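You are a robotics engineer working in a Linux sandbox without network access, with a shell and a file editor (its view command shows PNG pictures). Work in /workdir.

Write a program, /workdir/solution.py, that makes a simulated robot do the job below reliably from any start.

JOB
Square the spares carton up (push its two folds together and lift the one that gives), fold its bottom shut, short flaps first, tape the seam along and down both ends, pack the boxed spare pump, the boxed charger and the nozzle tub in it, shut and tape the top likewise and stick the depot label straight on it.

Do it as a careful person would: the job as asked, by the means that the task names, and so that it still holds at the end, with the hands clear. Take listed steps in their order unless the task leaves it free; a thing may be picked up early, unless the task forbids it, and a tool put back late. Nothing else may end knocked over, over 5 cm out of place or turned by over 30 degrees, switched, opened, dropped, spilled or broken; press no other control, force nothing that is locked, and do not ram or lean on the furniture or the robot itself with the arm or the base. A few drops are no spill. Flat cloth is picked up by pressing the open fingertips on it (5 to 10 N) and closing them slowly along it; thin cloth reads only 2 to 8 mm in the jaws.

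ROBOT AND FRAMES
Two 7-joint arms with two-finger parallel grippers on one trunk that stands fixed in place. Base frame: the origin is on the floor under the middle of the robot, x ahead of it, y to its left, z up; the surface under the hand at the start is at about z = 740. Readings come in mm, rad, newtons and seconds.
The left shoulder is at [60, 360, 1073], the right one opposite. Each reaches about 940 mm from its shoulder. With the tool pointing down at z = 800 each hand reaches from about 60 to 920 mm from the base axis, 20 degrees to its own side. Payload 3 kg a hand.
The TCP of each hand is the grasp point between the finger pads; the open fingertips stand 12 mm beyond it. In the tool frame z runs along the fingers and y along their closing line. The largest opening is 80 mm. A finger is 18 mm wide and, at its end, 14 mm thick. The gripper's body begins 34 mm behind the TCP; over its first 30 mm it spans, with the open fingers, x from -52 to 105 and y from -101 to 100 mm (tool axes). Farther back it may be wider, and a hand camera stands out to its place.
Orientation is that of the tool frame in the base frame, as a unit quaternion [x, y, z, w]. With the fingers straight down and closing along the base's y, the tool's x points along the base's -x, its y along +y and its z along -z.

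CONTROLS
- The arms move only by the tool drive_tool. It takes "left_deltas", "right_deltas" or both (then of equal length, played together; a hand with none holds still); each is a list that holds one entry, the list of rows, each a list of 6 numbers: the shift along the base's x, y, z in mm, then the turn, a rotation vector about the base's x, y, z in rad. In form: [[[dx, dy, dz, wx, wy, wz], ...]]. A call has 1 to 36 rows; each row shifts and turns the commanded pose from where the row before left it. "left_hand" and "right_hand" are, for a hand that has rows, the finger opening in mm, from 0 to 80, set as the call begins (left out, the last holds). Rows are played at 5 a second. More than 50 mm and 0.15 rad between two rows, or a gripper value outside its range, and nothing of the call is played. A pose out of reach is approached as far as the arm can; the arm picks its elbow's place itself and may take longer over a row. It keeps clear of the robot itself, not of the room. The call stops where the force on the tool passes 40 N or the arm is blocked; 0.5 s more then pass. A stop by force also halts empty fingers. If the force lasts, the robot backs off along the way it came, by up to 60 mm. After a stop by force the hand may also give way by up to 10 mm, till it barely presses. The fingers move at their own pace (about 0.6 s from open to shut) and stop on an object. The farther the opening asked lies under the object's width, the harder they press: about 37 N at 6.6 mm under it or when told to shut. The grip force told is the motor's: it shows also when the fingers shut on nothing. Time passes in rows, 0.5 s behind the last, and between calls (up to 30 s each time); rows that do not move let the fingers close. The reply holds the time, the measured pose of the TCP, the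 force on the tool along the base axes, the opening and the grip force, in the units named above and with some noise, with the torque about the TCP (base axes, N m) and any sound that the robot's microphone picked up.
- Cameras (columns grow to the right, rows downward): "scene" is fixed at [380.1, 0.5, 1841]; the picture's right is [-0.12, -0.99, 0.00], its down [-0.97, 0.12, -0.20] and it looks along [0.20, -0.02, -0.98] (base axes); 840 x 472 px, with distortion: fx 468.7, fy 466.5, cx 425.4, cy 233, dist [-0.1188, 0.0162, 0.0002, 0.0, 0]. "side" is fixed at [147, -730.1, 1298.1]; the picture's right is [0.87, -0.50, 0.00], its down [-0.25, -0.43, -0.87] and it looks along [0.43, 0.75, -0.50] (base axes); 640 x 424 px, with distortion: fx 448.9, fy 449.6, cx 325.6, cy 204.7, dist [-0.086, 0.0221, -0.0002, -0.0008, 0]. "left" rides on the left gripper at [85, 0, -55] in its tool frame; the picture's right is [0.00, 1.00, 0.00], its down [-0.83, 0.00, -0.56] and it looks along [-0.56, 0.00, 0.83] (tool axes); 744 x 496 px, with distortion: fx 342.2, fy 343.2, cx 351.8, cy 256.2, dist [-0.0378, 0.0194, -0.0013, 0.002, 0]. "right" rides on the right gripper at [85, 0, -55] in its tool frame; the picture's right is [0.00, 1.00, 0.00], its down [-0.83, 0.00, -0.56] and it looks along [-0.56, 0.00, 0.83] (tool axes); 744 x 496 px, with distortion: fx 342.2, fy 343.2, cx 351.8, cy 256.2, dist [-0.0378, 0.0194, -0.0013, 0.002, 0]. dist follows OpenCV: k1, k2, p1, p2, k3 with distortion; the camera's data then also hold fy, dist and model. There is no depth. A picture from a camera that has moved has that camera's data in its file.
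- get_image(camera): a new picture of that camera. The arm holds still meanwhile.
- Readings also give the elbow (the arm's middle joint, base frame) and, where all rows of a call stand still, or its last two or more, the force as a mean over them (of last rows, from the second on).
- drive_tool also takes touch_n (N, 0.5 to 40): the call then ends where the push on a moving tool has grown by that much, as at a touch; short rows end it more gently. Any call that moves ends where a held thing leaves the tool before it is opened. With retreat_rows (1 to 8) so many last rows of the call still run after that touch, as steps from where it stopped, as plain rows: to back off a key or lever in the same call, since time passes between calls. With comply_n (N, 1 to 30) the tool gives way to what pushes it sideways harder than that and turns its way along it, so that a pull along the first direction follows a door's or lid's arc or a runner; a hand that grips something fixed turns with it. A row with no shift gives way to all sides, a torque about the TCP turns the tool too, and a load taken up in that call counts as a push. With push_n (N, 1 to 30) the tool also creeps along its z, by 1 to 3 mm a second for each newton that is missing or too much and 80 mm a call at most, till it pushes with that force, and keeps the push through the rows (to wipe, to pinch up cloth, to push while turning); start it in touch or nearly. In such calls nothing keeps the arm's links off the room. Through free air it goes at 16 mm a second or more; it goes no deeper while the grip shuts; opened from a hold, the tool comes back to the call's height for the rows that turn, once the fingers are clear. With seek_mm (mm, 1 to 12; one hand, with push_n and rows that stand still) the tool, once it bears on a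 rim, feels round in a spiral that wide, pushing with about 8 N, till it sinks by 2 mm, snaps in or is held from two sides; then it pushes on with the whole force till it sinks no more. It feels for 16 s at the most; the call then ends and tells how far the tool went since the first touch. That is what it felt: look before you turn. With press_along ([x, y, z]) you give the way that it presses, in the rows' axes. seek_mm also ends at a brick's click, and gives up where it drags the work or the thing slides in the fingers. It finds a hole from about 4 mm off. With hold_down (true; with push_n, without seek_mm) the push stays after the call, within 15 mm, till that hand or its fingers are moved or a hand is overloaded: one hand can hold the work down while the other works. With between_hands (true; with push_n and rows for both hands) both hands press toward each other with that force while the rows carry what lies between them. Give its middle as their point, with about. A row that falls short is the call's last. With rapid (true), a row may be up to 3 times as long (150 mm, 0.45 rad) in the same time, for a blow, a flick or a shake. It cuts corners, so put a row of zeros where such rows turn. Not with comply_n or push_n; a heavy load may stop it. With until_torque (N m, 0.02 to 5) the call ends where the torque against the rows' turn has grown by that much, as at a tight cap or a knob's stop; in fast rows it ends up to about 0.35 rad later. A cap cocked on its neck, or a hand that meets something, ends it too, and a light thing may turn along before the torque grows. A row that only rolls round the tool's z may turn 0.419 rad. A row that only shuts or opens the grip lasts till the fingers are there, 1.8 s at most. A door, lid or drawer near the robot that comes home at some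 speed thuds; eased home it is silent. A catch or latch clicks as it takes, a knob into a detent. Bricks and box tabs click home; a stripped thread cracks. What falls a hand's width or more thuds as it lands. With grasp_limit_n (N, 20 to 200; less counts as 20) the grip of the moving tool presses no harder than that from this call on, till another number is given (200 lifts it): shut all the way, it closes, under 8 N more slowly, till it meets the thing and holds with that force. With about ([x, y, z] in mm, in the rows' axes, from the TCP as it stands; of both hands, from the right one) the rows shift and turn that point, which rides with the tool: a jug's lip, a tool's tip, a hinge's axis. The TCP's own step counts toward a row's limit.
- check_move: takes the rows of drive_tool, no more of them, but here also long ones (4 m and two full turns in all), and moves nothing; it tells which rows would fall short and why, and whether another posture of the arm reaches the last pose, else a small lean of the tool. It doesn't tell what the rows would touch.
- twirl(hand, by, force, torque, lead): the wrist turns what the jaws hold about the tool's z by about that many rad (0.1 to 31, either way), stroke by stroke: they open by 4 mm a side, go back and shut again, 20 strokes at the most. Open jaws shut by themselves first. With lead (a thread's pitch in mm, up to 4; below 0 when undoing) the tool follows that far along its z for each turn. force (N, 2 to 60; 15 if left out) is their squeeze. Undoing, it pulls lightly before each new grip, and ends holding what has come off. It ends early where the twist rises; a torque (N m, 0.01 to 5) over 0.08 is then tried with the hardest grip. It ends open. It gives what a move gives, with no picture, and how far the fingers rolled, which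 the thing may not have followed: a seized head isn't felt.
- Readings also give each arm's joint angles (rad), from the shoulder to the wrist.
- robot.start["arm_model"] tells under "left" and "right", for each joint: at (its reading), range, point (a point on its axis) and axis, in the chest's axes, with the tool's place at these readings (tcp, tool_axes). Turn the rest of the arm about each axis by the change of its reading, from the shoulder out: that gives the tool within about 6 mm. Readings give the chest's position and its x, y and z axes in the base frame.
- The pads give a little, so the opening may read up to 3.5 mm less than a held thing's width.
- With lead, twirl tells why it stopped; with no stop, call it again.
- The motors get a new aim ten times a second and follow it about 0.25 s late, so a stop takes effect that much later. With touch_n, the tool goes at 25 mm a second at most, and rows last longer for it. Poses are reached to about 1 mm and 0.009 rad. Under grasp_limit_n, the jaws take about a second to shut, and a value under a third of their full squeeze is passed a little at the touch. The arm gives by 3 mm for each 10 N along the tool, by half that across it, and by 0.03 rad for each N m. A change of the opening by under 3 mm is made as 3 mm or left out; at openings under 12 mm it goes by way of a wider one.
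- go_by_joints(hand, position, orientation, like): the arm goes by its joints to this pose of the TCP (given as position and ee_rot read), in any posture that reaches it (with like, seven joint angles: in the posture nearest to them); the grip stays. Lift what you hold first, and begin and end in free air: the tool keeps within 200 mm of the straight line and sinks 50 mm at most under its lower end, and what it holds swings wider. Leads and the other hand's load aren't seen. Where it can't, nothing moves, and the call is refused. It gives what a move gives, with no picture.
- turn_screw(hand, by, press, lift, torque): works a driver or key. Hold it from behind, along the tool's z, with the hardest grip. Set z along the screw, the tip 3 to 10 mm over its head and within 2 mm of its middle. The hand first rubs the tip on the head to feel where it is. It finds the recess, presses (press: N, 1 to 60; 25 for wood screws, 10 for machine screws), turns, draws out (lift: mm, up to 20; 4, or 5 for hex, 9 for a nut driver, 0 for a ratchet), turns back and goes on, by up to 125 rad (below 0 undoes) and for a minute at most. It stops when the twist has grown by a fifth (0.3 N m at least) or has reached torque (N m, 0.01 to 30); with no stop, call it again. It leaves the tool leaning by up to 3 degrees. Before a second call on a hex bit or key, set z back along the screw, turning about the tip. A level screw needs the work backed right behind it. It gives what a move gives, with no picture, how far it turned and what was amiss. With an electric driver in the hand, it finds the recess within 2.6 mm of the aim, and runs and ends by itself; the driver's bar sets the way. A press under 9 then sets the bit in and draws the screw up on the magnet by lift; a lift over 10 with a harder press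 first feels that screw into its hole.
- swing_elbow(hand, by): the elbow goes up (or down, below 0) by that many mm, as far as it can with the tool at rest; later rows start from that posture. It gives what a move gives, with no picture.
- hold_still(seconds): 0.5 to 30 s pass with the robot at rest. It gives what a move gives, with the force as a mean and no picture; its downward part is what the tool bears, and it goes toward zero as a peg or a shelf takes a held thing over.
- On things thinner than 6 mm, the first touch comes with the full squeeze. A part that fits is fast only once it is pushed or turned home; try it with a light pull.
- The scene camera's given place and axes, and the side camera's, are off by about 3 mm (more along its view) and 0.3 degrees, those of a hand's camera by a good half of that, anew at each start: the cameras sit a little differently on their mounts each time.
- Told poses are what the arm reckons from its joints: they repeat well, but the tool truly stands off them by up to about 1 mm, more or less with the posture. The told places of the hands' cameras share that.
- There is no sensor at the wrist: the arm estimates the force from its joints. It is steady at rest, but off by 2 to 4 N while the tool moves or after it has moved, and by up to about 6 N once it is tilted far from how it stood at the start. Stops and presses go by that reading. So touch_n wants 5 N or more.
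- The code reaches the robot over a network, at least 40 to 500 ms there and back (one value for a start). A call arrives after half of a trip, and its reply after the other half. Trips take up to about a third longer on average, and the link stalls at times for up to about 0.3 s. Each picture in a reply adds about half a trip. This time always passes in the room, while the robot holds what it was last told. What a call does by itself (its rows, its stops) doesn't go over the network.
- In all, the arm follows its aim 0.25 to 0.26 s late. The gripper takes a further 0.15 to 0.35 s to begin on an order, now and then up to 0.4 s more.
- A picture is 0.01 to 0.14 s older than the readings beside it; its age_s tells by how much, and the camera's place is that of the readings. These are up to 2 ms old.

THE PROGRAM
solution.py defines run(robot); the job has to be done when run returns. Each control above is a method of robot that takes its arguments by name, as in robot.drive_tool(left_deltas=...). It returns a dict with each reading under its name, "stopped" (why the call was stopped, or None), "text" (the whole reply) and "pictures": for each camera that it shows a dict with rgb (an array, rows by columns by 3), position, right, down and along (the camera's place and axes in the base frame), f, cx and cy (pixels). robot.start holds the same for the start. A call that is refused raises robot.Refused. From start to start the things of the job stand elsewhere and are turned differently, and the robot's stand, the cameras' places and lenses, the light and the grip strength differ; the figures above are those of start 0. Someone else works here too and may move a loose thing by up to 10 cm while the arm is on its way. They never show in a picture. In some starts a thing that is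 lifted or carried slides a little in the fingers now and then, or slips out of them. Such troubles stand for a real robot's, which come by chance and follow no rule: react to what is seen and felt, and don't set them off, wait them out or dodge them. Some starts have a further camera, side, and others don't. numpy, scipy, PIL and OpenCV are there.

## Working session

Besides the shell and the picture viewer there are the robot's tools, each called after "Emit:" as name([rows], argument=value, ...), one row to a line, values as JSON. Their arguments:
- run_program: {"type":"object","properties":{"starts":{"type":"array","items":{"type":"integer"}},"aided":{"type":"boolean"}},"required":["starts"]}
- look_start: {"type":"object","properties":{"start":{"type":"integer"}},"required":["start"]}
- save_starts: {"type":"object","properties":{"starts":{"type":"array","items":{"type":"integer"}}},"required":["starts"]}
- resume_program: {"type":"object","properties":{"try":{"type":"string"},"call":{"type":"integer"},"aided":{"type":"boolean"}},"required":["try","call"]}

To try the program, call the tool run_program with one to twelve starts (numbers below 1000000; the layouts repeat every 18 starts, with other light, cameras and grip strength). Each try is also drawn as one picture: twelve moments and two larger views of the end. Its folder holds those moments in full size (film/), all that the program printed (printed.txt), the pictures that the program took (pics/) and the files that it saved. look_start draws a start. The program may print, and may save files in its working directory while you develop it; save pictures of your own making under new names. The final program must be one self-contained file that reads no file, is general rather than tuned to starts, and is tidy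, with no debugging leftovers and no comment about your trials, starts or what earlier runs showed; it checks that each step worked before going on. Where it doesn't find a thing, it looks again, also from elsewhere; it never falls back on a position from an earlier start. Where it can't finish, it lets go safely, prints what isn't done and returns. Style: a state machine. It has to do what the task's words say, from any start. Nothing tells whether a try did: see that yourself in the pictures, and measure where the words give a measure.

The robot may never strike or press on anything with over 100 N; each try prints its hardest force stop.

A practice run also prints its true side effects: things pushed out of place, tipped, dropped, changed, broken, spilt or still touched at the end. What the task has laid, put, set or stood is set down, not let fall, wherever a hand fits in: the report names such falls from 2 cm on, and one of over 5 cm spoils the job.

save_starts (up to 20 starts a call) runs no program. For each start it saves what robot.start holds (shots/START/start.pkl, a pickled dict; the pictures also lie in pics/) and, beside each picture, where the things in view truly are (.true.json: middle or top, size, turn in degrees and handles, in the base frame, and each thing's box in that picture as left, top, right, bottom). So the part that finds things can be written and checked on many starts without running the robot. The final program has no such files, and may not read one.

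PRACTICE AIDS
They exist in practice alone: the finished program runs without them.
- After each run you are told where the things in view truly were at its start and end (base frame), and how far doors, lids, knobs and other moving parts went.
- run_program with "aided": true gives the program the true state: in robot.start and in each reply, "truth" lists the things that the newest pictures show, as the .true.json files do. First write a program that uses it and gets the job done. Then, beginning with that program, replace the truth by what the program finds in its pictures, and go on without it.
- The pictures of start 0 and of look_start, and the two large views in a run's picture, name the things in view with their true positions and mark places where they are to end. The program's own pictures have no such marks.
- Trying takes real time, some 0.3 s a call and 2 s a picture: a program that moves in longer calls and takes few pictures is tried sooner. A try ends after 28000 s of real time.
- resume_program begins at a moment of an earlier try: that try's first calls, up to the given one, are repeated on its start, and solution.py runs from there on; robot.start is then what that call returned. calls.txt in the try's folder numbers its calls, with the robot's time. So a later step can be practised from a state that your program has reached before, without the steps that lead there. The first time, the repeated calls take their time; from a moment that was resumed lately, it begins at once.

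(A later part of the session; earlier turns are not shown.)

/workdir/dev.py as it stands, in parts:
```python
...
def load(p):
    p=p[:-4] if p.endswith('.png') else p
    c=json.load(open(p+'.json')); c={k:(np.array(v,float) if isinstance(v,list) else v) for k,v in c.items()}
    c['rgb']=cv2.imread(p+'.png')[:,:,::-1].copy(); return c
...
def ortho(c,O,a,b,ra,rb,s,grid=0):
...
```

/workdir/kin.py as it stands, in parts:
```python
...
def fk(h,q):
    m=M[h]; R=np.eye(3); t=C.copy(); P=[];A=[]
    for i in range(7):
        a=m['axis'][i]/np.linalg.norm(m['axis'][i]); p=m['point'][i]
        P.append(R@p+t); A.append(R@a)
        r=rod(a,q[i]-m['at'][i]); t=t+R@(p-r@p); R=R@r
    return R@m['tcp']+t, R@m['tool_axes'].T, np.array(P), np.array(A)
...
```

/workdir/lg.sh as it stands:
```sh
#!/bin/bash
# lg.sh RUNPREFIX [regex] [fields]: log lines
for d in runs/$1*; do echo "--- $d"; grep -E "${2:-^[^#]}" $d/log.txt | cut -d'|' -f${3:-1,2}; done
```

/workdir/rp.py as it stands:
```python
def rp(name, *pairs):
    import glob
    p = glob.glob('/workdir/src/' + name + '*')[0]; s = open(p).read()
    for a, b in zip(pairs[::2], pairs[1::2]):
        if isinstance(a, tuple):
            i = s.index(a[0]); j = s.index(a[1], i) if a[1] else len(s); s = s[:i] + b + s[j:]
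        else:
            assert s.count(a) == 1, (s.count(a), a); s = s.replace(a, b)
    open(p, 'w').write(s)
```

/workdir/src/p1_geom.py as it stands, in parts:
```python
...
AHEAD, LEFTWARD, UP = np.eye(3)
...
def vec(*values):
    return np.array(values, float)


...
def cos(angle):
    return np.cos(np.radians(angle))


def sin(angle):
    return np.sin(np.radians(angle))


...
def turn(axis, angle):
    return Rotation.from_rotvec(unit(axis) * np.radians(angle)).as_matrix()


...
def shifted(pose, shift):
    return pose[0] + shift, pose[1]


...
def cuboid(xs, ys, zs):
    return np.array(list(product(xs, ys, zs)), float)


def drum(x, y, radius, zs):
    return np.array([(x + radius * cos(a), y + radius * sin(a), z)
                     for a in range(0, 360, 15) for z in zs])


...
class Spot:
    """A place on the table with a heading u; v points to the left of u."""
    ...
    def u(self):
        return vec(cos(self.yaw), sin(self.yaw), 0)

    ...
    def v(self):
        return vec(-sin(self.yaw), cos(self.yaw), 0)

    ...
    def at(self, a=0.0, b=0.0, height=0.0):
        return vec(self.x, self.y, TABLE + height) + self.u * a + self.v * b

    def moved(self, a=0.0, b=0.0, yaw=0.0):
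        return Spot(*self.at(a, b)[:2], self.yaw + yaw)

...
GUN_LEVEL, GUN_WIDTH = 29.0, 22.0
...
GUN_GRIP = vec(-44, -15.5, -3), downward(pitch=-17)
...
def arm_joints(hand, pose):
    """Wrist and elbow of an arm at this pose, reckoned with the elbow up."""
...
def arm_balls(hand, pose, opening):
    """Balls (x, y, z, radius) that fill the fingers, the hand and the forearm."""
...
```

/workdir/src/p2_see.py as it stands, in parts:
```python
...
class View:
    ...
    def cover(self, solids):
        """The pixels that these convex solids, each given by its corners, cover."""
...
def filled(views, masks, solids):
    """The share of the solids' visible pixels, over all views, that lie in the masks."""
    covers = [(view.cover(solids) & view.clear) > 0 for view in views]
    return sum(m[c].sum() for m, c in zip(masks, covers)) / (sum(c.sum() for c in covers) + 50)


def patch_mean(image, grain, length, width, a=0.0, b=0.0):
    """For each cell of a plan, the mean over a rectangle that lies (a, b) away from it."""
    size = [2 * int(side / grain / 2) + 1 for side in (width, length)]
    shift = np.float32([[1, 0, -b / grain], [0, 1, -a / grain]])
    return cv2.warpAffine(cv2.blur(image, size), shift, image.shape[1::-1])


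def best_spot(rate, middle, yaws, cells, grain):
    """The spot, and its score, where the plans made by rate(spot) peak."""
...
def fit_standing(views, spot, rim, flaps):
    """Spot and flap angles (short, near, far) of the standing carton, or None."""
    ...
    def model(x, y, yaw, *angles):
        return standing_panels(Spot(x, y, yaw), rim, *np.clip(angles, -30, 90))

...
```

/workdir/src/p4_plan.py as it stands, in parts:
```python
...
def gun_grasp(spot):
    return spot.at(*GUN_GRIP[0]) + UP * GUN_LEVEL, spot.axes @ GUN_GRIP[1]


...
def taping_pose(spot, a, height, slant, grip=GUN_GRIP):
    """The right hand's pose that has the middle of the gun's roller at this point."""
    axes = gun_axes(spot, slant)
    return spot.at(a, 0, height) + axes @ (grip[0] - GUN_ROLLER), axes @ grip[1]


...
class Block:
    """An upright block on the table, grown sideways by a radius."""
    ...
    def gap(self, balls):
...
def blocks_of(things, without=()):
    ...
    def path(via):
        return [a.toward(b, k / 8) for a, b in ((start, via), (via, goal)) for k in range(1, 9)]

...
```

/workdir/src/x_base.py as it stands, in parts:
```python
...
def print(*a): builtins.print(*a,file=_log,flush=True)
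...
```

View /workdir/tmp/a.png

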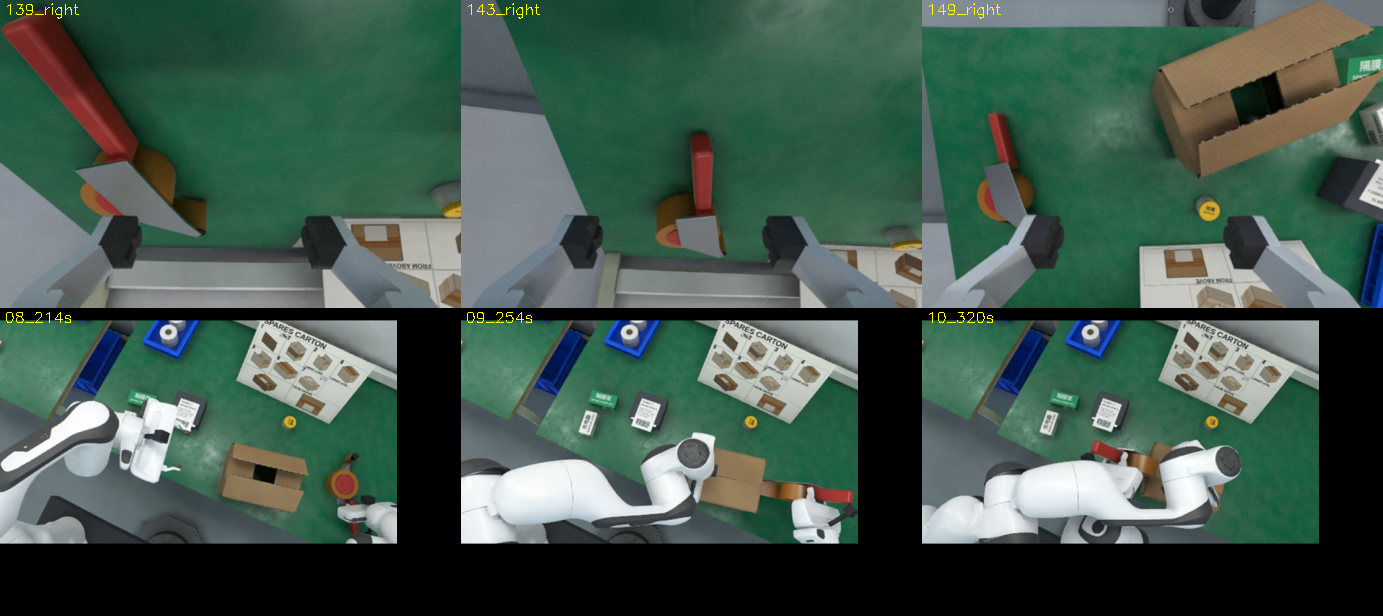

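```bash
cd /workdir && ./lg.sh 068_start47 '^#(30[5-9]|31[01]|33[1-6]) ' 1,4 | sed -E 's/L\([^R]*R/R/; s/pump.*tub/tub/; s/label.*//'; for d in runs/061* runs/068*; do echo -n "$d: "; grep -E '^#' $d/log.txt | grep -E 'take_gun:1[1-5]|tape:(15|16|17) |return_gun' | grep -oE 'g\([-0-9,]+\)' | tr -d g | uniq | tr '\n' ' '; echo; done;  ./lg.sh 068_start42 '^#14[12] ' 1,2,3 | cut -c1-260; ./lg.sh 068_start46 '^#(1[01][0-9]|12[0-5]) ' 1,3 | grep tape: | cut -c1-230;
```

```text
--- runs/068_start47
#305 679s pack:24 R(796,-217,772) f(-1,0,0) w75.5 | tub(796,-216,759) y61 t0 
#306 681s pack:25 R(797,-216,772) f(-2,1,1) w47.9 | tub(796,-216,759) y61 t0 
#307 682s pack:25 R(797,-216,772) f(-2,1,1) w47.9 | tub(796,-216,759) y61 t0 
#308 685s pack:30 R(796,-216,986) f(0,1,-2) w47.5 | tub(796,-216,970) y61 t0 
#309 688s pack:31 R(546,-214,995) f(-1,0,-1) w47.5 | tub(545,-214,979) y101 t0 
#311 694s pack:29 R(797,-216,774) f(-3,0,4) w47.5 | tub(796,-216,759) y61 t0 
#331 728s pack:24 R(796,-216,772) f(0,1,0) w75.5 | tub(796,-216,759) y61 t0 
#332 730s pack:25 R(796,-216,772) f(0,2,0) w47.9 | tub(796,-216,759) y61 t0 
#333 731s pack:25 R(797,-216,772) f(0,2,0) w47.9 | tub(796,-216,759) y61 t0 
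#334 733s pack:30 R(796,-216,886) f(1,1,-1) w38.1 | tub(794,-220,759) y62 t0 
#335 734s clear_hands:6 R(796,-217,886) f(0,2,-2) w18.1 g(103,-304,-64) | tub(794,-220,759) y62 t0 
#336 735s clear_hands:6 R(796,-217,886) f(0,2,-2) w0.4 | tub(794,-220,759) y62 t0 
runs/061_start36: (-1,2,0) (-1,3,1) 
runs/061_start37: (-1,1,0) (-1,2,0) (-3,1,0) (-2,2,-1) (-3,2,-1) (-2,1,0) (-1,2,0) (-1,1,0) (-1,2,-1) (-1,1,-1) (-1,2,0) (-2,1,-1) (-2,2,-1) (-3,1,-1) 
runs/061_start38: (-1,1,0) (-1,2,0) (-2,2,0) (-1,2,0) (-1,1,0) 
runs/061_start39: 
runs/068_start42: (-3,2,1) (-3,2,2) (-4,1,2) (-3,4,3) (-2,4,2) (-5,3,2) (-3,2,2) (-3,1,2) (-4,1,2) 
runs/068_start43: (-1,2,-1) (0,2,0) (-1,1,-1) (0,2,0) (0,3,0) (0,2,-1) 
runs/068_start44: (-2,2,0) (-3,2,0) (-2,3,0) (-2,1,0) (0,2,1) (-1,2,0) (-1,2,-1) 
runs/068_start45: (-1,0,0) (-2,0,0) 
runs/068_start46: (0,2,0) (0,3,0) (-1,3,0) (-1,1,1) (-2,1,0) (12,-19,3) (16,-5,-1) (18,-3,-2) (18,0,-2) (19,0,-2) 
runs/068_start47: (-2,1,0) (-1,1,0) (-2,2,1) (-1,3,0) (-1,2,0) 
--- runs/068_start42
#141 393s turn_over:10 L(482,-110,922) f(-9,17,0) w64.0 R(585,-361,924) f(6,-18,-2) w64.0 | C(558,-225,1009) y-68 t179 bbf=90 fbf=90 lbf=89 lw=89 rbf=89 | q [0.16, 0.5, 0.55, 2.28, 2.56, 1.09, -1.56] [-1.11, 1.11, 0.94, 1.7, 0.42, 1.65, -0.62] 
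#142 400s turn_over:10 L(477,-112,854) f(-8,14,2) w64.0 R(583,-366,854) f(8,-18,3) w64.0 | C(450,-272,877) y-67 t90 bbf=90 fbf=90 lbf=89 lw=89 rbf=89 | q [0.46, 0.54, 0.29, 2.2, 2.61, 0.89, -3.07] [-1.26, 1.39, 1.14, 1.74, -0.09, 1.45, -2.0] 
#100 242s tape:20 L(534,-117,943) f(-1,1,12) w78.5 R(601,-468,1012) f(9,1,-5) w22.0 g(-1,1,0) | q [0.46, 0.46, 0.34, 1.85, -0.06, 0.69, -0.59] [-1.86, 1.47, 1.4, 2.29, -2.52, 0.09, -1.64] 
#117 261s tape:23 L(534,-117,943) f(-1,1,12) w78.5 R(593,-431,1045) f(7,-3,-4) w24.9 g(-3,8,0) heard: rip | q [0.46, 0.46, 0.34, 1.85, -0.06, 0.69, -0.59] [-1.87, 1.46, 1.49, 2.39, -2.51, 0.21, -1.6] 
#118 265s tape:24 L(534,-117,943) f(-1,2,13) w78.7 R(584,-384,1093) f(8,-1,-7) w24.9 g(-2,8,0) heard: rip | q [0.46, 0.46, 0.34, 1.85, -0.06, 0.69, -0.59] [-1.87, 1.3, 1.67, 2.49, -2.51, 0.36, -1.62] 
#119 271s tape:25 L(534,-117,943) f(-1,2,13) w78.7 R(572,-318,1125) f(8,0,-3) w23.8 g(-1,6,0) heard: rip, rip | q [0.46, 0.46, 0.34, 1.85, -0.06, 0.69, -0.59] [-1.85, 1.11, 1.88, 2.59, -2.47, 0.58, -1.7] 
#120 274s tape:27 L(534,-117,942) f(0,1,11) w78.7 R(560,-258,1127) f(8,1,4) w24.1 g(-1,7,1) heard: rip | q [0.46, 0.47, 0.34, 1.85, -0.06, 0.69, -0.59] [-1.77, 1.02, 1.97, 2.64, -2.44, 0.74, -1.67] 
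#121 280s tape:28 L(467,231,1192) f(0,1,-1) w80.0 R(561,-256,1127) f(8,2,4) w23.9 g(-1,7,0) | q [0.15, -0.46, 0.09, 2.24, 0.17, 1.31, -1.2] [-1.76, 1.02, 1.97, 2.64, -2.44, 0.74, -1.66] 
#122 287s tape:29 L(467,231,1192) f(1,0,0) w80.0 R(501,60,1046) f(7,3,-2) w22.4 g(1,3,1) heard: rip, rip, rip, rip, rip | q [0.15, -0.46, 0.09, 2.24, 0.17, 1.31, -1.2] [-1.05, -0.38, 1.98, 2.24, -1.69, 0.87, -1.78] 
#123 289s tape:31 L(467,231,1192) f(1,1,0) w80.0 R(501,59,1046) f(8,2,-3) w22.2 g(1,2,1) heard: rip | q [0.15, -0.46, 0.09, 2.24, 0.17, 1.31, -1.2] [-1.45, -0.22, 2.43, 2.25, -1.79, 1.05, -1.82] 
#124 296s tape:34 L(545,-199,962) f(0,1,0) w80.0 R(501,60,1046) f(8,3,-1) w22.2 g(1,3,1) | q [0.62, 0.88, 0.41, 1.04, -0.29, 1.41, 0.29] [-1.45, -0.22, 2.43, 2.25, -1.79, 1.05, -1.82] 
#125 298s tape:35 L(545,-199,942) f(-3,8,16) w79.8 R(501,60,1046) f(8,3,-1) w22.2 g(1,2,1) | q [0.61, 0.89, 0.4, 1.08, -0.29, 1.35, 0.29] [-1.45, -0.22, 2.43, 2.25, -1.8, 1.05, -1.82] 
```

```bash
cd /workdir && cat kin.py; for d in runs/061_start37 runs/068*; do grep -E 'turn_over:(8|14) ' $d/log.txt | cut -d'|' -f1,3 | sed -E 's/w[0-9.]+//g' | cut -c1-200; done;  for d in runs/061_start37 runs/068*; do grep -E 'tape:(39|41) ' $d/log.txt | grep -oE '^#[0-9]+|snap' | tr '\n' ' '; echo; done; cat > tmp/o1.py <<'E'
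import sys; sys.path.insert(0,'/workdir')
from dev import *
ims=[]
for f in('139_right','149_right'):
    c=load('runs/068_start45/pics/'+f); y=np.radians(20); u=np.array([np.cos(y),np.sin(y),0]); v=np.array([np.sin(y),-np.cos(y),0])
    ims.append(ortho(c,(718,-698,795),u,v,(-170,170),(-90,90),2,20))
cv2.imwrite('tmp/a.png',np.hstack(ims))
E
python3 tmp/o1.py; ./lg.sh 068_start45 '^#(100|120) ' 4 | grep -o 'gun.*'
```

```text
import pickle,numpy as np
from scipy.spatial.transform import Rotation as Rot
np.set_printoptions(precision=2, suppress=True, linewidth=200)
S=pickle.load(open('/workdir/shots/16/start.pkl','rb'))
M={h:{k:np.array(v,float) for k,v in m.items()} for h,m in S['arm_model'].items() if h in('left','right')}; C=np.array(S['chest position'])
def rod(a,t):
    K=np.array([[0,-a[2],a[1]],[a[2],0,-a[0]],[-a[1],a[0],0]]); return np.eye(3)+np.sin(t)*K+(1-np.cos(t))*K@K
def fk(h,q):
    m=M[h]; R=np.eye(3); t=C.copy(); P=[];A=[]
    for i in range(7):
        a=m['axis'][i]/np.linalg.norm(m['axis'][i]); p=m['point'][i]
        P.append(R@p+t); A.append(R@a)
        r=rod(a,q[i]-m['at'][i]); t=t+R@(p-r@p); R=R@r
    return R@m['tcp']+t, R@m['tool_axes'].T, np.array(P), np.array(A)
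def ik(h,p,R,q,it=60):
    q=np.array(q,float); lo,hi=M[h]['range'].T
    for k in range(it):
        t,r,P,A=fk(h,q)
        e=np.r_[p-t,300*Rot.from_matrix(R@r.T).as_rotvec()]
        n=np.linalg.norm(e)
        if n<0.3: break
        J=np.r_[np.cross(A,t-P).T,300*A.T]
        if n>100: e=e*100/n
        free=np.ones(7,bool)
        for _ in range(3):
            Jf=J*free; dq=Jf.T@np.linalg.solve(Jf@Jf.T+100*np.eye(6),e)
            bad=((q<=lo+1e-6)&(dq<0))|((q>=hi-1e-6)&(dq>0))
            if not bad.any(): break
            free&=~bad
        q=np.clip(q+dq,lo,hi)
    return q,n
def margin(h,q):
    lo,hi=M[h]['range'].T; return np.minimum(q-lo,hi-q)
def sols(h,p,R,n=25,seed=0):
    rng=np.random.default_rng(seed); out=[]
    for k in range(n):
        q0=M[h]['at']+rng.normal(0,1,7)*[0.7,0.4,0.7,0.3,1,0.5,1.3]*(k>0)
        q,e=ik(h,np.asarray(p,float),R,np.clip(q0,*M[h]['range'].T))
        if e<1: out.append((margin(h,q).min(),q,fk(h,q)[2][3]))
    return sorted(out,key=lambda a:-a[0])
def jac(h,q,p,R):
    t,r,P,A=fk(h,q); return np.r_[p-t,300*Rot.from_matrix(R@r.T).as_rotvec()], np.r_[np.cross(A,t-P).T,300*A.T]
def free(h,p,R,q,it=40):
    q=np.array(q,float)
    for k in range(it):
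        e,J=jac(h,q,p,R); n=np.linalg.norm(e)
        if n<0.5: break
        q=q+J.T@np.linalg.solve(J@J.T+30*np.eye(6),e*min(1,60/n))
    return q,n
def best(h,p,R,q):
    """best margin along the self-motion, limits ignored on the way"""
    q,n=free(h,p,R,q)
    if n>1: return -9,q
    out=[(margin(h,q).min(),q)]
    for s in (1,-1):
        a=q.copy(); d=None
        for k in range(22):
            v=np.linalg.svd(jac(h,a,p,R)[1])[2][-1]
            v=v*s if d is None else v*np.sign(v@d); d=v
            a,n=free(h,p,R,a+0.12*v,5); out.append((margin(h,a).min(),a))
    return max(out,key=lambda o:o[0])
#161 407s turn_over:8 L(480,-78,854) f(-9,19,4)  R(586,-331,854) f(7,-13,-2)  | q [0.39, 0.5, 0.29, 2.28, 2.55, 0.93, -3.04] [-0.98, 1.03, 0.83, 1.77, 0.34, 1.42, -2.29] 
#136 369s turn_over:8 L(476,-110,854) f(-9,15,5)  R(584,-363,854) f(5,-17,-1)  | q [0.43, 0.54, 0.31, 2.21, 2.61, 0.89, -3.08] [-1.27, 1.42, 1.17, 1.74, -0.13, 1.45, -1.97] 
#140 385s turn_over:14 L(488,-102,822) f(-4,2,0)  R(590,-358,824) f(-1,-3,2)  | q [-0.11, 0.86, 0.8, 2.11, 2.48, 0.7, -0.27] [-0.82, 0.99, 0.59, 1.68, 0.48, 1.51, 0.7] 
#161 446s turn_over:8 L(475,-116,854) f(-11,18,4)  R(584,-368,854) f(7,-16,-3)  | q [0.43, 0.55, 0.33, 2.2, 2.64, 0.88, -3.09] [-1.27, 1.44, 1.18, 1.72, -0.14, 1.48, -1.97] 
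#165 463s turn_over:14 L(487,-103,822) f(-2,1,0)  R(590,-359,824) f(-1,-3,1)  | q [-0.13, 0.88, 0.82, 2.11, 2.48, 0.68, -0.29] [-0.83, 1.0, 0.61, 1.68, 0.47, 1.51, 0.71] 
#196 541s turn_over:8 L(473,-107,854) f(-11,18,6)  R(576,-361,854) f(7,-17,-3)  | q [0.42, 0.54, 0.32, 2.22, 2.59, 0.9, -3.07] [-1.3, 1.41, 1.16, 1.78, -0.12, 1.42, -1.98] 
#200 558s turn_over:14 L(488,-103,821) f(-10,19,8)  R(590,-359,824) f(7,-17,7)  | q [-0.12, 0.88, 0.82, 2.11, 2.48, 0.7, -0.29] [-0.81, 0.99, 0.59, 1.68, 0.48, 1.52, 0.71] 
#149 394s turn_over:8 L(513,-74,854) f(-9,17,9)  R(616,-329,854) f(11,-16,-5)  | q [0.43, 0.53, 0.21, 2.2, 2.48, 0.92, -2.97] [-1.16, 1.44, 1.17, 1.66, -0.1, 1.41, -1.96] 
#153 410s turn_over:14 L(529,-93,821) f(-1,17,9)  R(528,-368,821) f(2,-16,0)  | q [0.13, 0.79, 0.47, 1.96, 1.8, 0.86, 0.34] [-1.12, 0.82, 0.72, 2.16, 0.71, 1.14, 0.58] 
#137 351s turn_over:8 L(515,-60,854) f(-7,16,5)  R(620,-314,854) f(5,-12,-1)  | q [0.4, 0.52, 0.21, 2.22, 2.45, 0.94, -2.96] [-1.14, 1.46, 1.18, 1.66, -0.12, 1.39, -1.93] 
#141 367s turn_over:14 L(531,-94,820) f(-2,15,3)  R(530,-369,821) f(-2,-13,5)  | q [0.13, 0.79, 0.46, 1.95, 1.8, 0.87, 0.35] [-1.13, 0.83, 0.73, 2.16, 0.7, 1.13, 0.59] 
#172 424s turn_over:8 L(514,-85,854) f(-6,17,5)  R(614,-341,854) f(6,-16,1)  | q [0.46, 0.55, 0.2, 2.17, 2.48, 0.91, -2.96] [-1.18, 1.43, 1.16, 1.66, -0.1, 1.42, -1.96] 
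#176 440s turn_over:14 L(531,-79,821) f(-2,15,6)  R(530,-354,822) f(0,-17,6)  | q [0.13, 0.77, 0.44, 1.98, 1.79, 0.89, 0.35] [-1.11, 0.82, 0.74, 2.18, 0.74, 1.1, 0.57] 
#144 
#115 #116 #117 snap 
#130 #131 snap 
#119 snap 

#136 #137 #138 
#153 #154 snap 
```

View /workdir/tmp/a.png

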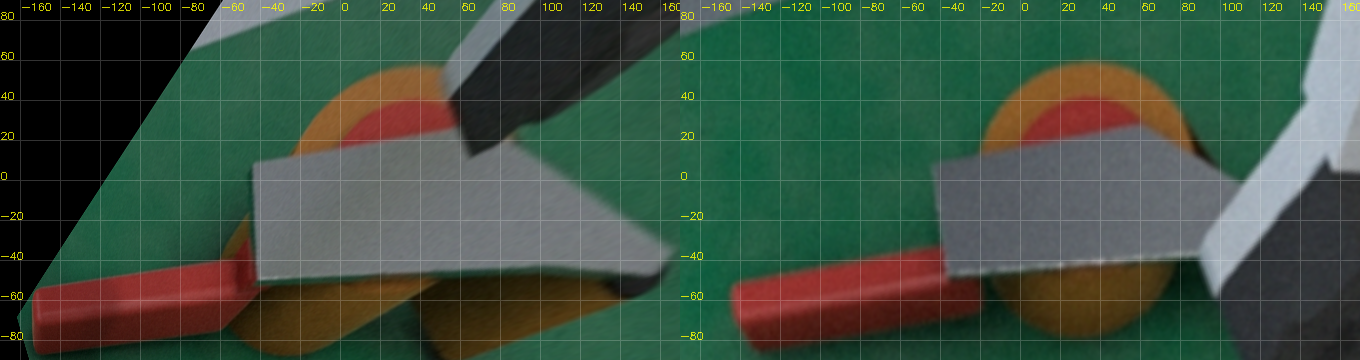

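```bash
cd /workdir && cat > tmp/k9.py <<'E'
import sys; sys.path.insert(0,'/workdir')
exec(''.join(open('src/'+f).read() for f in('p1_geom.py','p4_plan.py')))
import kin; np.set_printoptions(precision=0)
B=blocks_of(dict(pump=Spot(475,37,-11),charger=Spot(476,232,160),label=Spot(626,118,13)))
for q in([-0.11, 0.86, 0.8, 2.11, 2.48, 0.7, -0.27],):
    t,R,P,A=kin.fk('left',q); print(t,P[3],P[5],A[5].round(2)*100,arm_joints('left',(t,R)))
    b=arm_balls('left',(t,R),64)
    for x in b:
        g=[k.gap(x[None]) for k in B]
        if min(g)<40: print((x[:3]-t)@R,x,np.array(g))
E
python3 tmp/k9.py; ls runs/068_start42/film;  ./lg.sh 068_start42 '^#(139|140|165|200|201) ' 1,4 | cut -c1-170; ls runs/068_start42/pics/*.png | sed -n 22,40p | xargs -n1 basename | tr '\n' ' '
```

```text
[ 491. -101.  824.] [ 342.  332. 1236.] [444.  75. 957.] [-87. -42.  25.] (array([372.,  49., 942.]), array([ 236.,  184., 1285.]))
[ -0. -77. -76.] [534.  -4. 843.  24.] [ 34. 185.  65.  72.]
[ -0. -55. -76.] [514. -12. 843.  24.] [ 35. 192.  83.  93.]
[ -0. -33. -76.] [493. -20. 843.  24.] [ 39. 201. 102. 114.]
[  -0.   -0. -130.] [443.  16. 856.  47.] [ 23. 159. 104. 126.]
[  -0.   -0. -160.] [432.  43. 863.  47.] [ 30. 142. 109. 132.]
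[  -0.   -0. -195.] [419.  74. 871.  47.] [ 39. 124. 117. 140.]
[-38.  -0. -58.] [466. -40. 801.  17.] [ 37. 223. 140. 152.]
[-38.  -0. -68.] [463. -31. 804.  17.] [ 30. 215. 136. 150.]
00_0s.png
01_34s.png
02_80s.png
03_110s.png
04_143s.png
05_183s.png
06_261s.png
07_334s.png
08_441s.png
09_551s.png
10_767s.png
11_872s.png
--- runs/068_start42
#139 382s turn_over:12 L(488,-103,927) f(-10,16,0) w64.0 R(590,-358,929) f(6,-19,-1) w64.0 | pump(475,37,763) y-11 t0 charger(476,232,759) y160 t0 tub(774,-387,759) y-60 
#140 385s turn_over:14 L(488,-102,822) f(-4,2,0) w64.0 R(590,-358,824) f(-1,-3,2) w64.0 | pump(475,37,763) y-11 t0 charger(476,232,759) y160 t0 tub(774,-387,759) y-60 t0 
#165 463s turn_over:14 L(487,-103,822) f(-2,1,0) w64.0 R(590,-359,824) f(-1,-3,1) w64.0 | pump(475,37,763) y-11 t0 charger(476,232,759) y160 t0 tub(774,-387,759) y-60 t0 
#200 558s turn_over:14 L(488,-103,821) f(-10,19,8) w64.0 R(590,-359,824) f(7,-17,7) w64.0 | pump(475,37,763) y-11 t0 charger(476,232,759) y160 t0 tub(774,-387,759) y-60 t
#201 560s turn_over:17 L(484,-95,820) f(-3,1,-1) w64.0 R(592,-365,820) f(-1,-2,0) w64.0 | pump(475,37,763) y-11 t0 charger(476,232,759) y160 t0 tub(774,-387,759) y-60 t0 
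103_right.png 104_left.png 163_left.png 164_right.png 191_left.png 192_right.png 219_left.png 220_right.png 230_left.png 231_right.png 246_left.png 247_right.png 251_left.png 258_right.png 272_left.png 276_left.png 277_right.png 281_left.png 288_right.png 
```

```bash
cd /workdir && python3 - <<'E'
from rp import rp
rp('p1','''    """A place on the table with a heading u; v points to the left of u."""
    x: float
    y: float
    yaw: float = 0.0
''','''    """A place on the table with a heading u, and v to its left; a fallen thing is rolled about u."""
    x: float
    y: float
    yaw: float = 0.0
    roll: int = 0
''',
('GUN_LEVEL, GUN_WIDTH','GUN_ROLLER ='),'''GUN_WIDTH = 22.0
GUN_RESTS = {0: (29, 0), 180: (26, 0), 90: (47, 8), -90: (52, 21)}  # roll: height, slope
GUN_HANDLE = cuboid((-153, -25), (-26, -5), (-14, 15))
GUN_HUB = drum(35, 10, 37, (25,))
GUN_ROLL = drum(35, 10, 55, (-24, 24))
GUN_PLATE = vec((-41, 25, -28), (65, 31, -28), (161, -44, -28), (149, -57, -28), (-41, -31, -28))
''',
('def gun_parts','# -----'),'''def gun_frame(spot):
    """Origin and axes of the tape gun that rests on the table."""
    height, slope = GUN_RESTS[spot.roll]
    return spot.at(height=height), spot.axes @ turn(LEFTWARD, -slope) @ turn(AHEAD, spot.roll)


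def gun_parts(spot, *parts):
    origin, axes = gun_frame(spot)
    return [origin + part @ axes.T for part in parts]


''')
rp('p2',('def fit_outline','def filled'),'''def climb(score, guess, steps):
    """The numbers near the guess for which the score peaks."""
    best = vec(*guess)
    for scale in (1, -0.4):
        simplex = np.vstack([best, best + np.diag(steps) * scale])
        best = minimize(lambda numbers: -score(*numbers), best, method="Nelder-Mead", options=dict(
            initial_simplex=simplex, xatol=0.15, fatol=10, maxfev=80 * len(guess))).x
    return [float(number) for number in best]


def tally(votes, cover):
    return cv2.mean(votes, cover)[0] * cv2.countNonZero(cover)


def fit_outline(views, masks, model, guess, steps):
    """The numbers, sought from the guess, for which the model's outline best fills the masks."""
    votes = [view.votes(mask) for view, mask in zip(views, masks)]

    def score(*numbers):
        solids = model(*numbers)
        return sum(tally(v, view.cover(solids)) for view, v in zip(views, votes))

    return climb(score, guess, steps)


''',
('def find_blob','def find_table_edge'),'''def find_blob(views, height, patches, middle, span, yaws, grain):
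    """Where some rectangles (masks, length, width, a, b) collect the most votes."""
    cells = int(span / grain)
    votes = [[view.votes(mask) for view, mask in zip(views, patch[0])] for patch in patches]

    def rate(spot):
        plans = [sum(view.plan(v, spot, height, cells, grain) for view, v in zip(views, own))
                 for own in votes]
        return sum(patch_mean(plan.clip(-1, 1), grain, *patch[1:])
                   for plan, patch in zip(plans, patches)) / len(patches)

    return best_spot(rate, middle, yaws, cells, grain)


''',
'''find_blob(views, [view.card for view in views], 10, [(410, 270, 0, 0)],''','''find_blob(views, 10, [([view.card for view in views], 410, 270)],''',
'find_blob(views, masks, height, [(40, 40, 0, 0)], middle','find_blob(views, height, [(masks, 40, 40)], middle',
('def find_gun','def find_tub'),'''def find_gun(views, middle, span):
    """The tape gun's spot, on whichever side it rests."""
    reds, warms = [view.red for view in views], [view.red | view.tape for view in views]
    handle, score = find_blob(views, 46, [(reds, 110, 18), (warms, 60, 90, 124)], middle,
                              span + 220, range(-120, 240, 5), 3)
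    if score < 0.3:
        return None
    votes = [[view.votes(mask) for mask in (view.red, warm, view.grey)]
             for view, warm in zip(views, warms)]

    def likeness(spot):
        solids, total = gun_parts(spot, GUN_HANDLE, GUN_ROLL, GUN_PLATE), 0
        for view, own in zip(views, votes):
            grip, roll, plate = (view.cover([solid]) for solid in solids)
            plate *= (view.place - solids[2][0]) @ gun_frame(spot)[1][:, 2] < 0
            total += sum(map(tally, own, (grip & ~roll & ~plate, roll & ~plate, plate)))
        return total

    def fitted(roll):
        offset = gun_parts(replace(handle, roll=roll), GUN_HANDLE)[0].mean(axis=0) - handle.at()
        return Spot(*climb(lambda *place: likeness(Spot(*place, roll)),
                           (*(handle.at() - offset)[:2], handle.yaw), (6, 6, 3)), roll)

    spot = max(map(fitted, GUN_RESTS), key=likeness)
    if spot.roll == 0:
        spot = Spot(*fit_outline(views, reds, lambda *place: gun_parts(Spot(*place), GUN_HANDLE, GUN_HUB),
                                 (spot.x, spot.y, spot.yaw), (3, 3, 1.5)))
    return spot if filled(views, reds, gun_parts(spot, GUN_HANDLE)) > 0.55 else None


''')
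rp('p4',('def gun_grasp','def gun_axes'),'''def gun_grasp(spot):
    return gun_parts(spot, GUN_GRIP[0])[0], spot.axes @ GUN_GRIP[1]


''',
('    return [shifted(gun_grasp(home), UP * 150)','def crossed_pose'),'''    return [shifted(gun_grasp(home), UP * 70),
            shifted(gun_grasp(replace(home, yaw=60)), UP * (rim / 2 + 80)),
            taping_pose(carton.moved(260, 0, -55), 0, rim - 20, 185),
            taping_pose(carton, 210, rim - 20, 185)]


''',
('''            blocks += [Block(spot.moved(-89''','''        elif name == "board"'''),'''            side, height = cos(spot.roll), 2 * GUN_RESTS[spot.roll][0]
            blocks += [Block(spot.moved(-89, -15.5 * side), 65, 11, 45),
                       Block(spot.moved(35, 10 * side), 0, 0, height, 55),
                       Block(spot.moved(105, -32 * side, -27 * side), 42, 0, height - 3, 16)]
''')
rp('tail','("__S", v.x, v.y, v.yaw)','("__S", v.x, v.y, v.yaw, v.roll)','"S(%.1f,%.1f,%.1f)" % (v.x, v.y, v.yaw)','"S(%.1f,%.1f,%.1f%s)" % (v.x, v.y, v.yaw, " roll %d" % v.roll if v.roll else "")',
'v["yaw"]) for n, v','v["yaw"], v.get("tilt")) for n, v')
E
sed -i 's/^    print(k,.edge/    if "gun" in sys.argv: print(k,*[(err(g,T["red tape gun"]),g and g.roll) for g in (find_gun(S,Spot(650,-500),250),find_gun([vs[3]],Spot(*T["red tape gun"]["centre"][:2]),100))],"%.1fs"%(time.time()-t)); continue\n&/' tmp/t1.py; python3 tmp/t1.py gun | cut -c1-100
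cat > tmp/c2.py <<'E'
import sys; sys.path.insert(0,'/workdir'); sys.path.insert(0,'/workdir/tmp')
from t1 import *
import pickle
for f in sorted(glob.glob('runs/068_start45/pics/*_right.png'))[-23:-15]:
    print(f[-13:],find_gun([view(f)],Spot(650,-560),350))
P='runs/061_start37/pics/'
S=pickle.load(open('runs/061_start37/states.pkl','rb')); C=lambda i:Spot(*S[i]['job']['carton'][1:])
for f,i in(('233_left',12),('262_left',13),('286_right',14)): t=time.time(); print(C(i),fit_standing([view(P+f+'.png')],C(i),102,(0,0,0)),time.time()-t)
E
python3 tmp/c2.py | sed -E 's/(\.[0-9])[0-9]+/\1/g'
```

```text
0.0 0 ('  0.1  -3.1   0.2', 0) ('  0.4  -2.5   0.4', 0) 2.2s
0.0 1 ('-10.0  -1.1  11.7', -90) ('  2.0   1.2   0.5', 0) 1.9s
0.0 2 ('  0.4  -1.4   0.4', 0) ('  1.4  -2.2   0.4', 0) 2.0s
0.0 3 ('  2.1   1.4   1.7', 0) ('  1.7   0.3   0.8', 0) 1.7s
0.1 4 ('  0.7  -1.7   0.3', 0) ('  1.1  -2.6   0.2', 0) 1.7s
0.0 5 ('  0.0  -0.3   0.1', 0) ('  0.1  -0.7   0.7', 0) 2.8s
0.0 6 (' -0.4  -0.8   0.9', 0) ('  0.2  -1.2   0.8', 0) 2.1s
0.1 7 ('  0.5   0.1   0.7', 0) ('  0.8  -1.1   0.7', 0) 2.0s
0.0 8 ('  0.3   0.6   0.0', 0) ('  1.6  -1.1   0.1', 0) 2.5s
0.0 9 ('  2.4  -2.6   0.8', 0) ('  2.5  -3.0   0.5', 0) 1.9s
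0.0 10 ('  0.8   1.4   1.7', 0) ('  0.5   0.8   1.1', 0) 2.7s
0.0 11 ('  1.1  -0.1   0.8', 0) ('  1.4  -0.7   0.7', 0) 2.8s
0.0 12 ('  1.7  -2.4   0.3', 0) ('  1.8  -1.2   0.4', 0) 2.5s
0.1 13 ('  0.9   0.9   1.3', 0) ('  0.9   0.5   0.1', 0) 1.8s
0.1 14 (' -0.6  -0.3   0.4', 0) (' -0.6  -1.4   0.3', 0) 2.3s
0.1 15 ('  1.3  -0.0   2.4', 0) ('  2.3  -0.6   0.7', 0) 3.3s
0.0 16 ('  0.2  -2.2   0.1', 0) ('  0.6  -1.1   0.3', 0) 3.8s
0.1 17 ('  0.7   1.3   0.5', 0) ('  1.9   0.1   0.7', 0) 2.6s
[-0.11828704  0.04884259  0.3599537 ] [1.2881266  1.266181   1.59256788]
135_right.png None
139_right.png Spot(x=538.2, y=-721.8, yaw=188.6, roll=0)
143_right.png None
149_right.png None
153_right.png None
157_right.png Spot(x=715.0, y=-688.1, yaw=8.3, roll=180)
162_right.png None
178_right.png None
Spot(x=547.9, y=-205.5, yaw=-80.9, roll=0) (Spot(x=544.1, y=-203.3, yaw=-80.8, roll=0), array([-2.1 ,  1.2, -1.2])) 0.6
Spot(x=548.2, y=-204.4, yaw=-80.9, roll=0) (Spot(x=544.0, y=-204.3, yaw=-80.8, roll=0), array([-2.8,  1.4, -1.8])) 0.6
Spot(x=548.6, y=-205.8, yaw=-81.0, roll=0) (Spot(x=543.1, y=-204.7, yaw=-80.9, roll=0), array([-2.5,  2.1, -1.9])) 0.5
```

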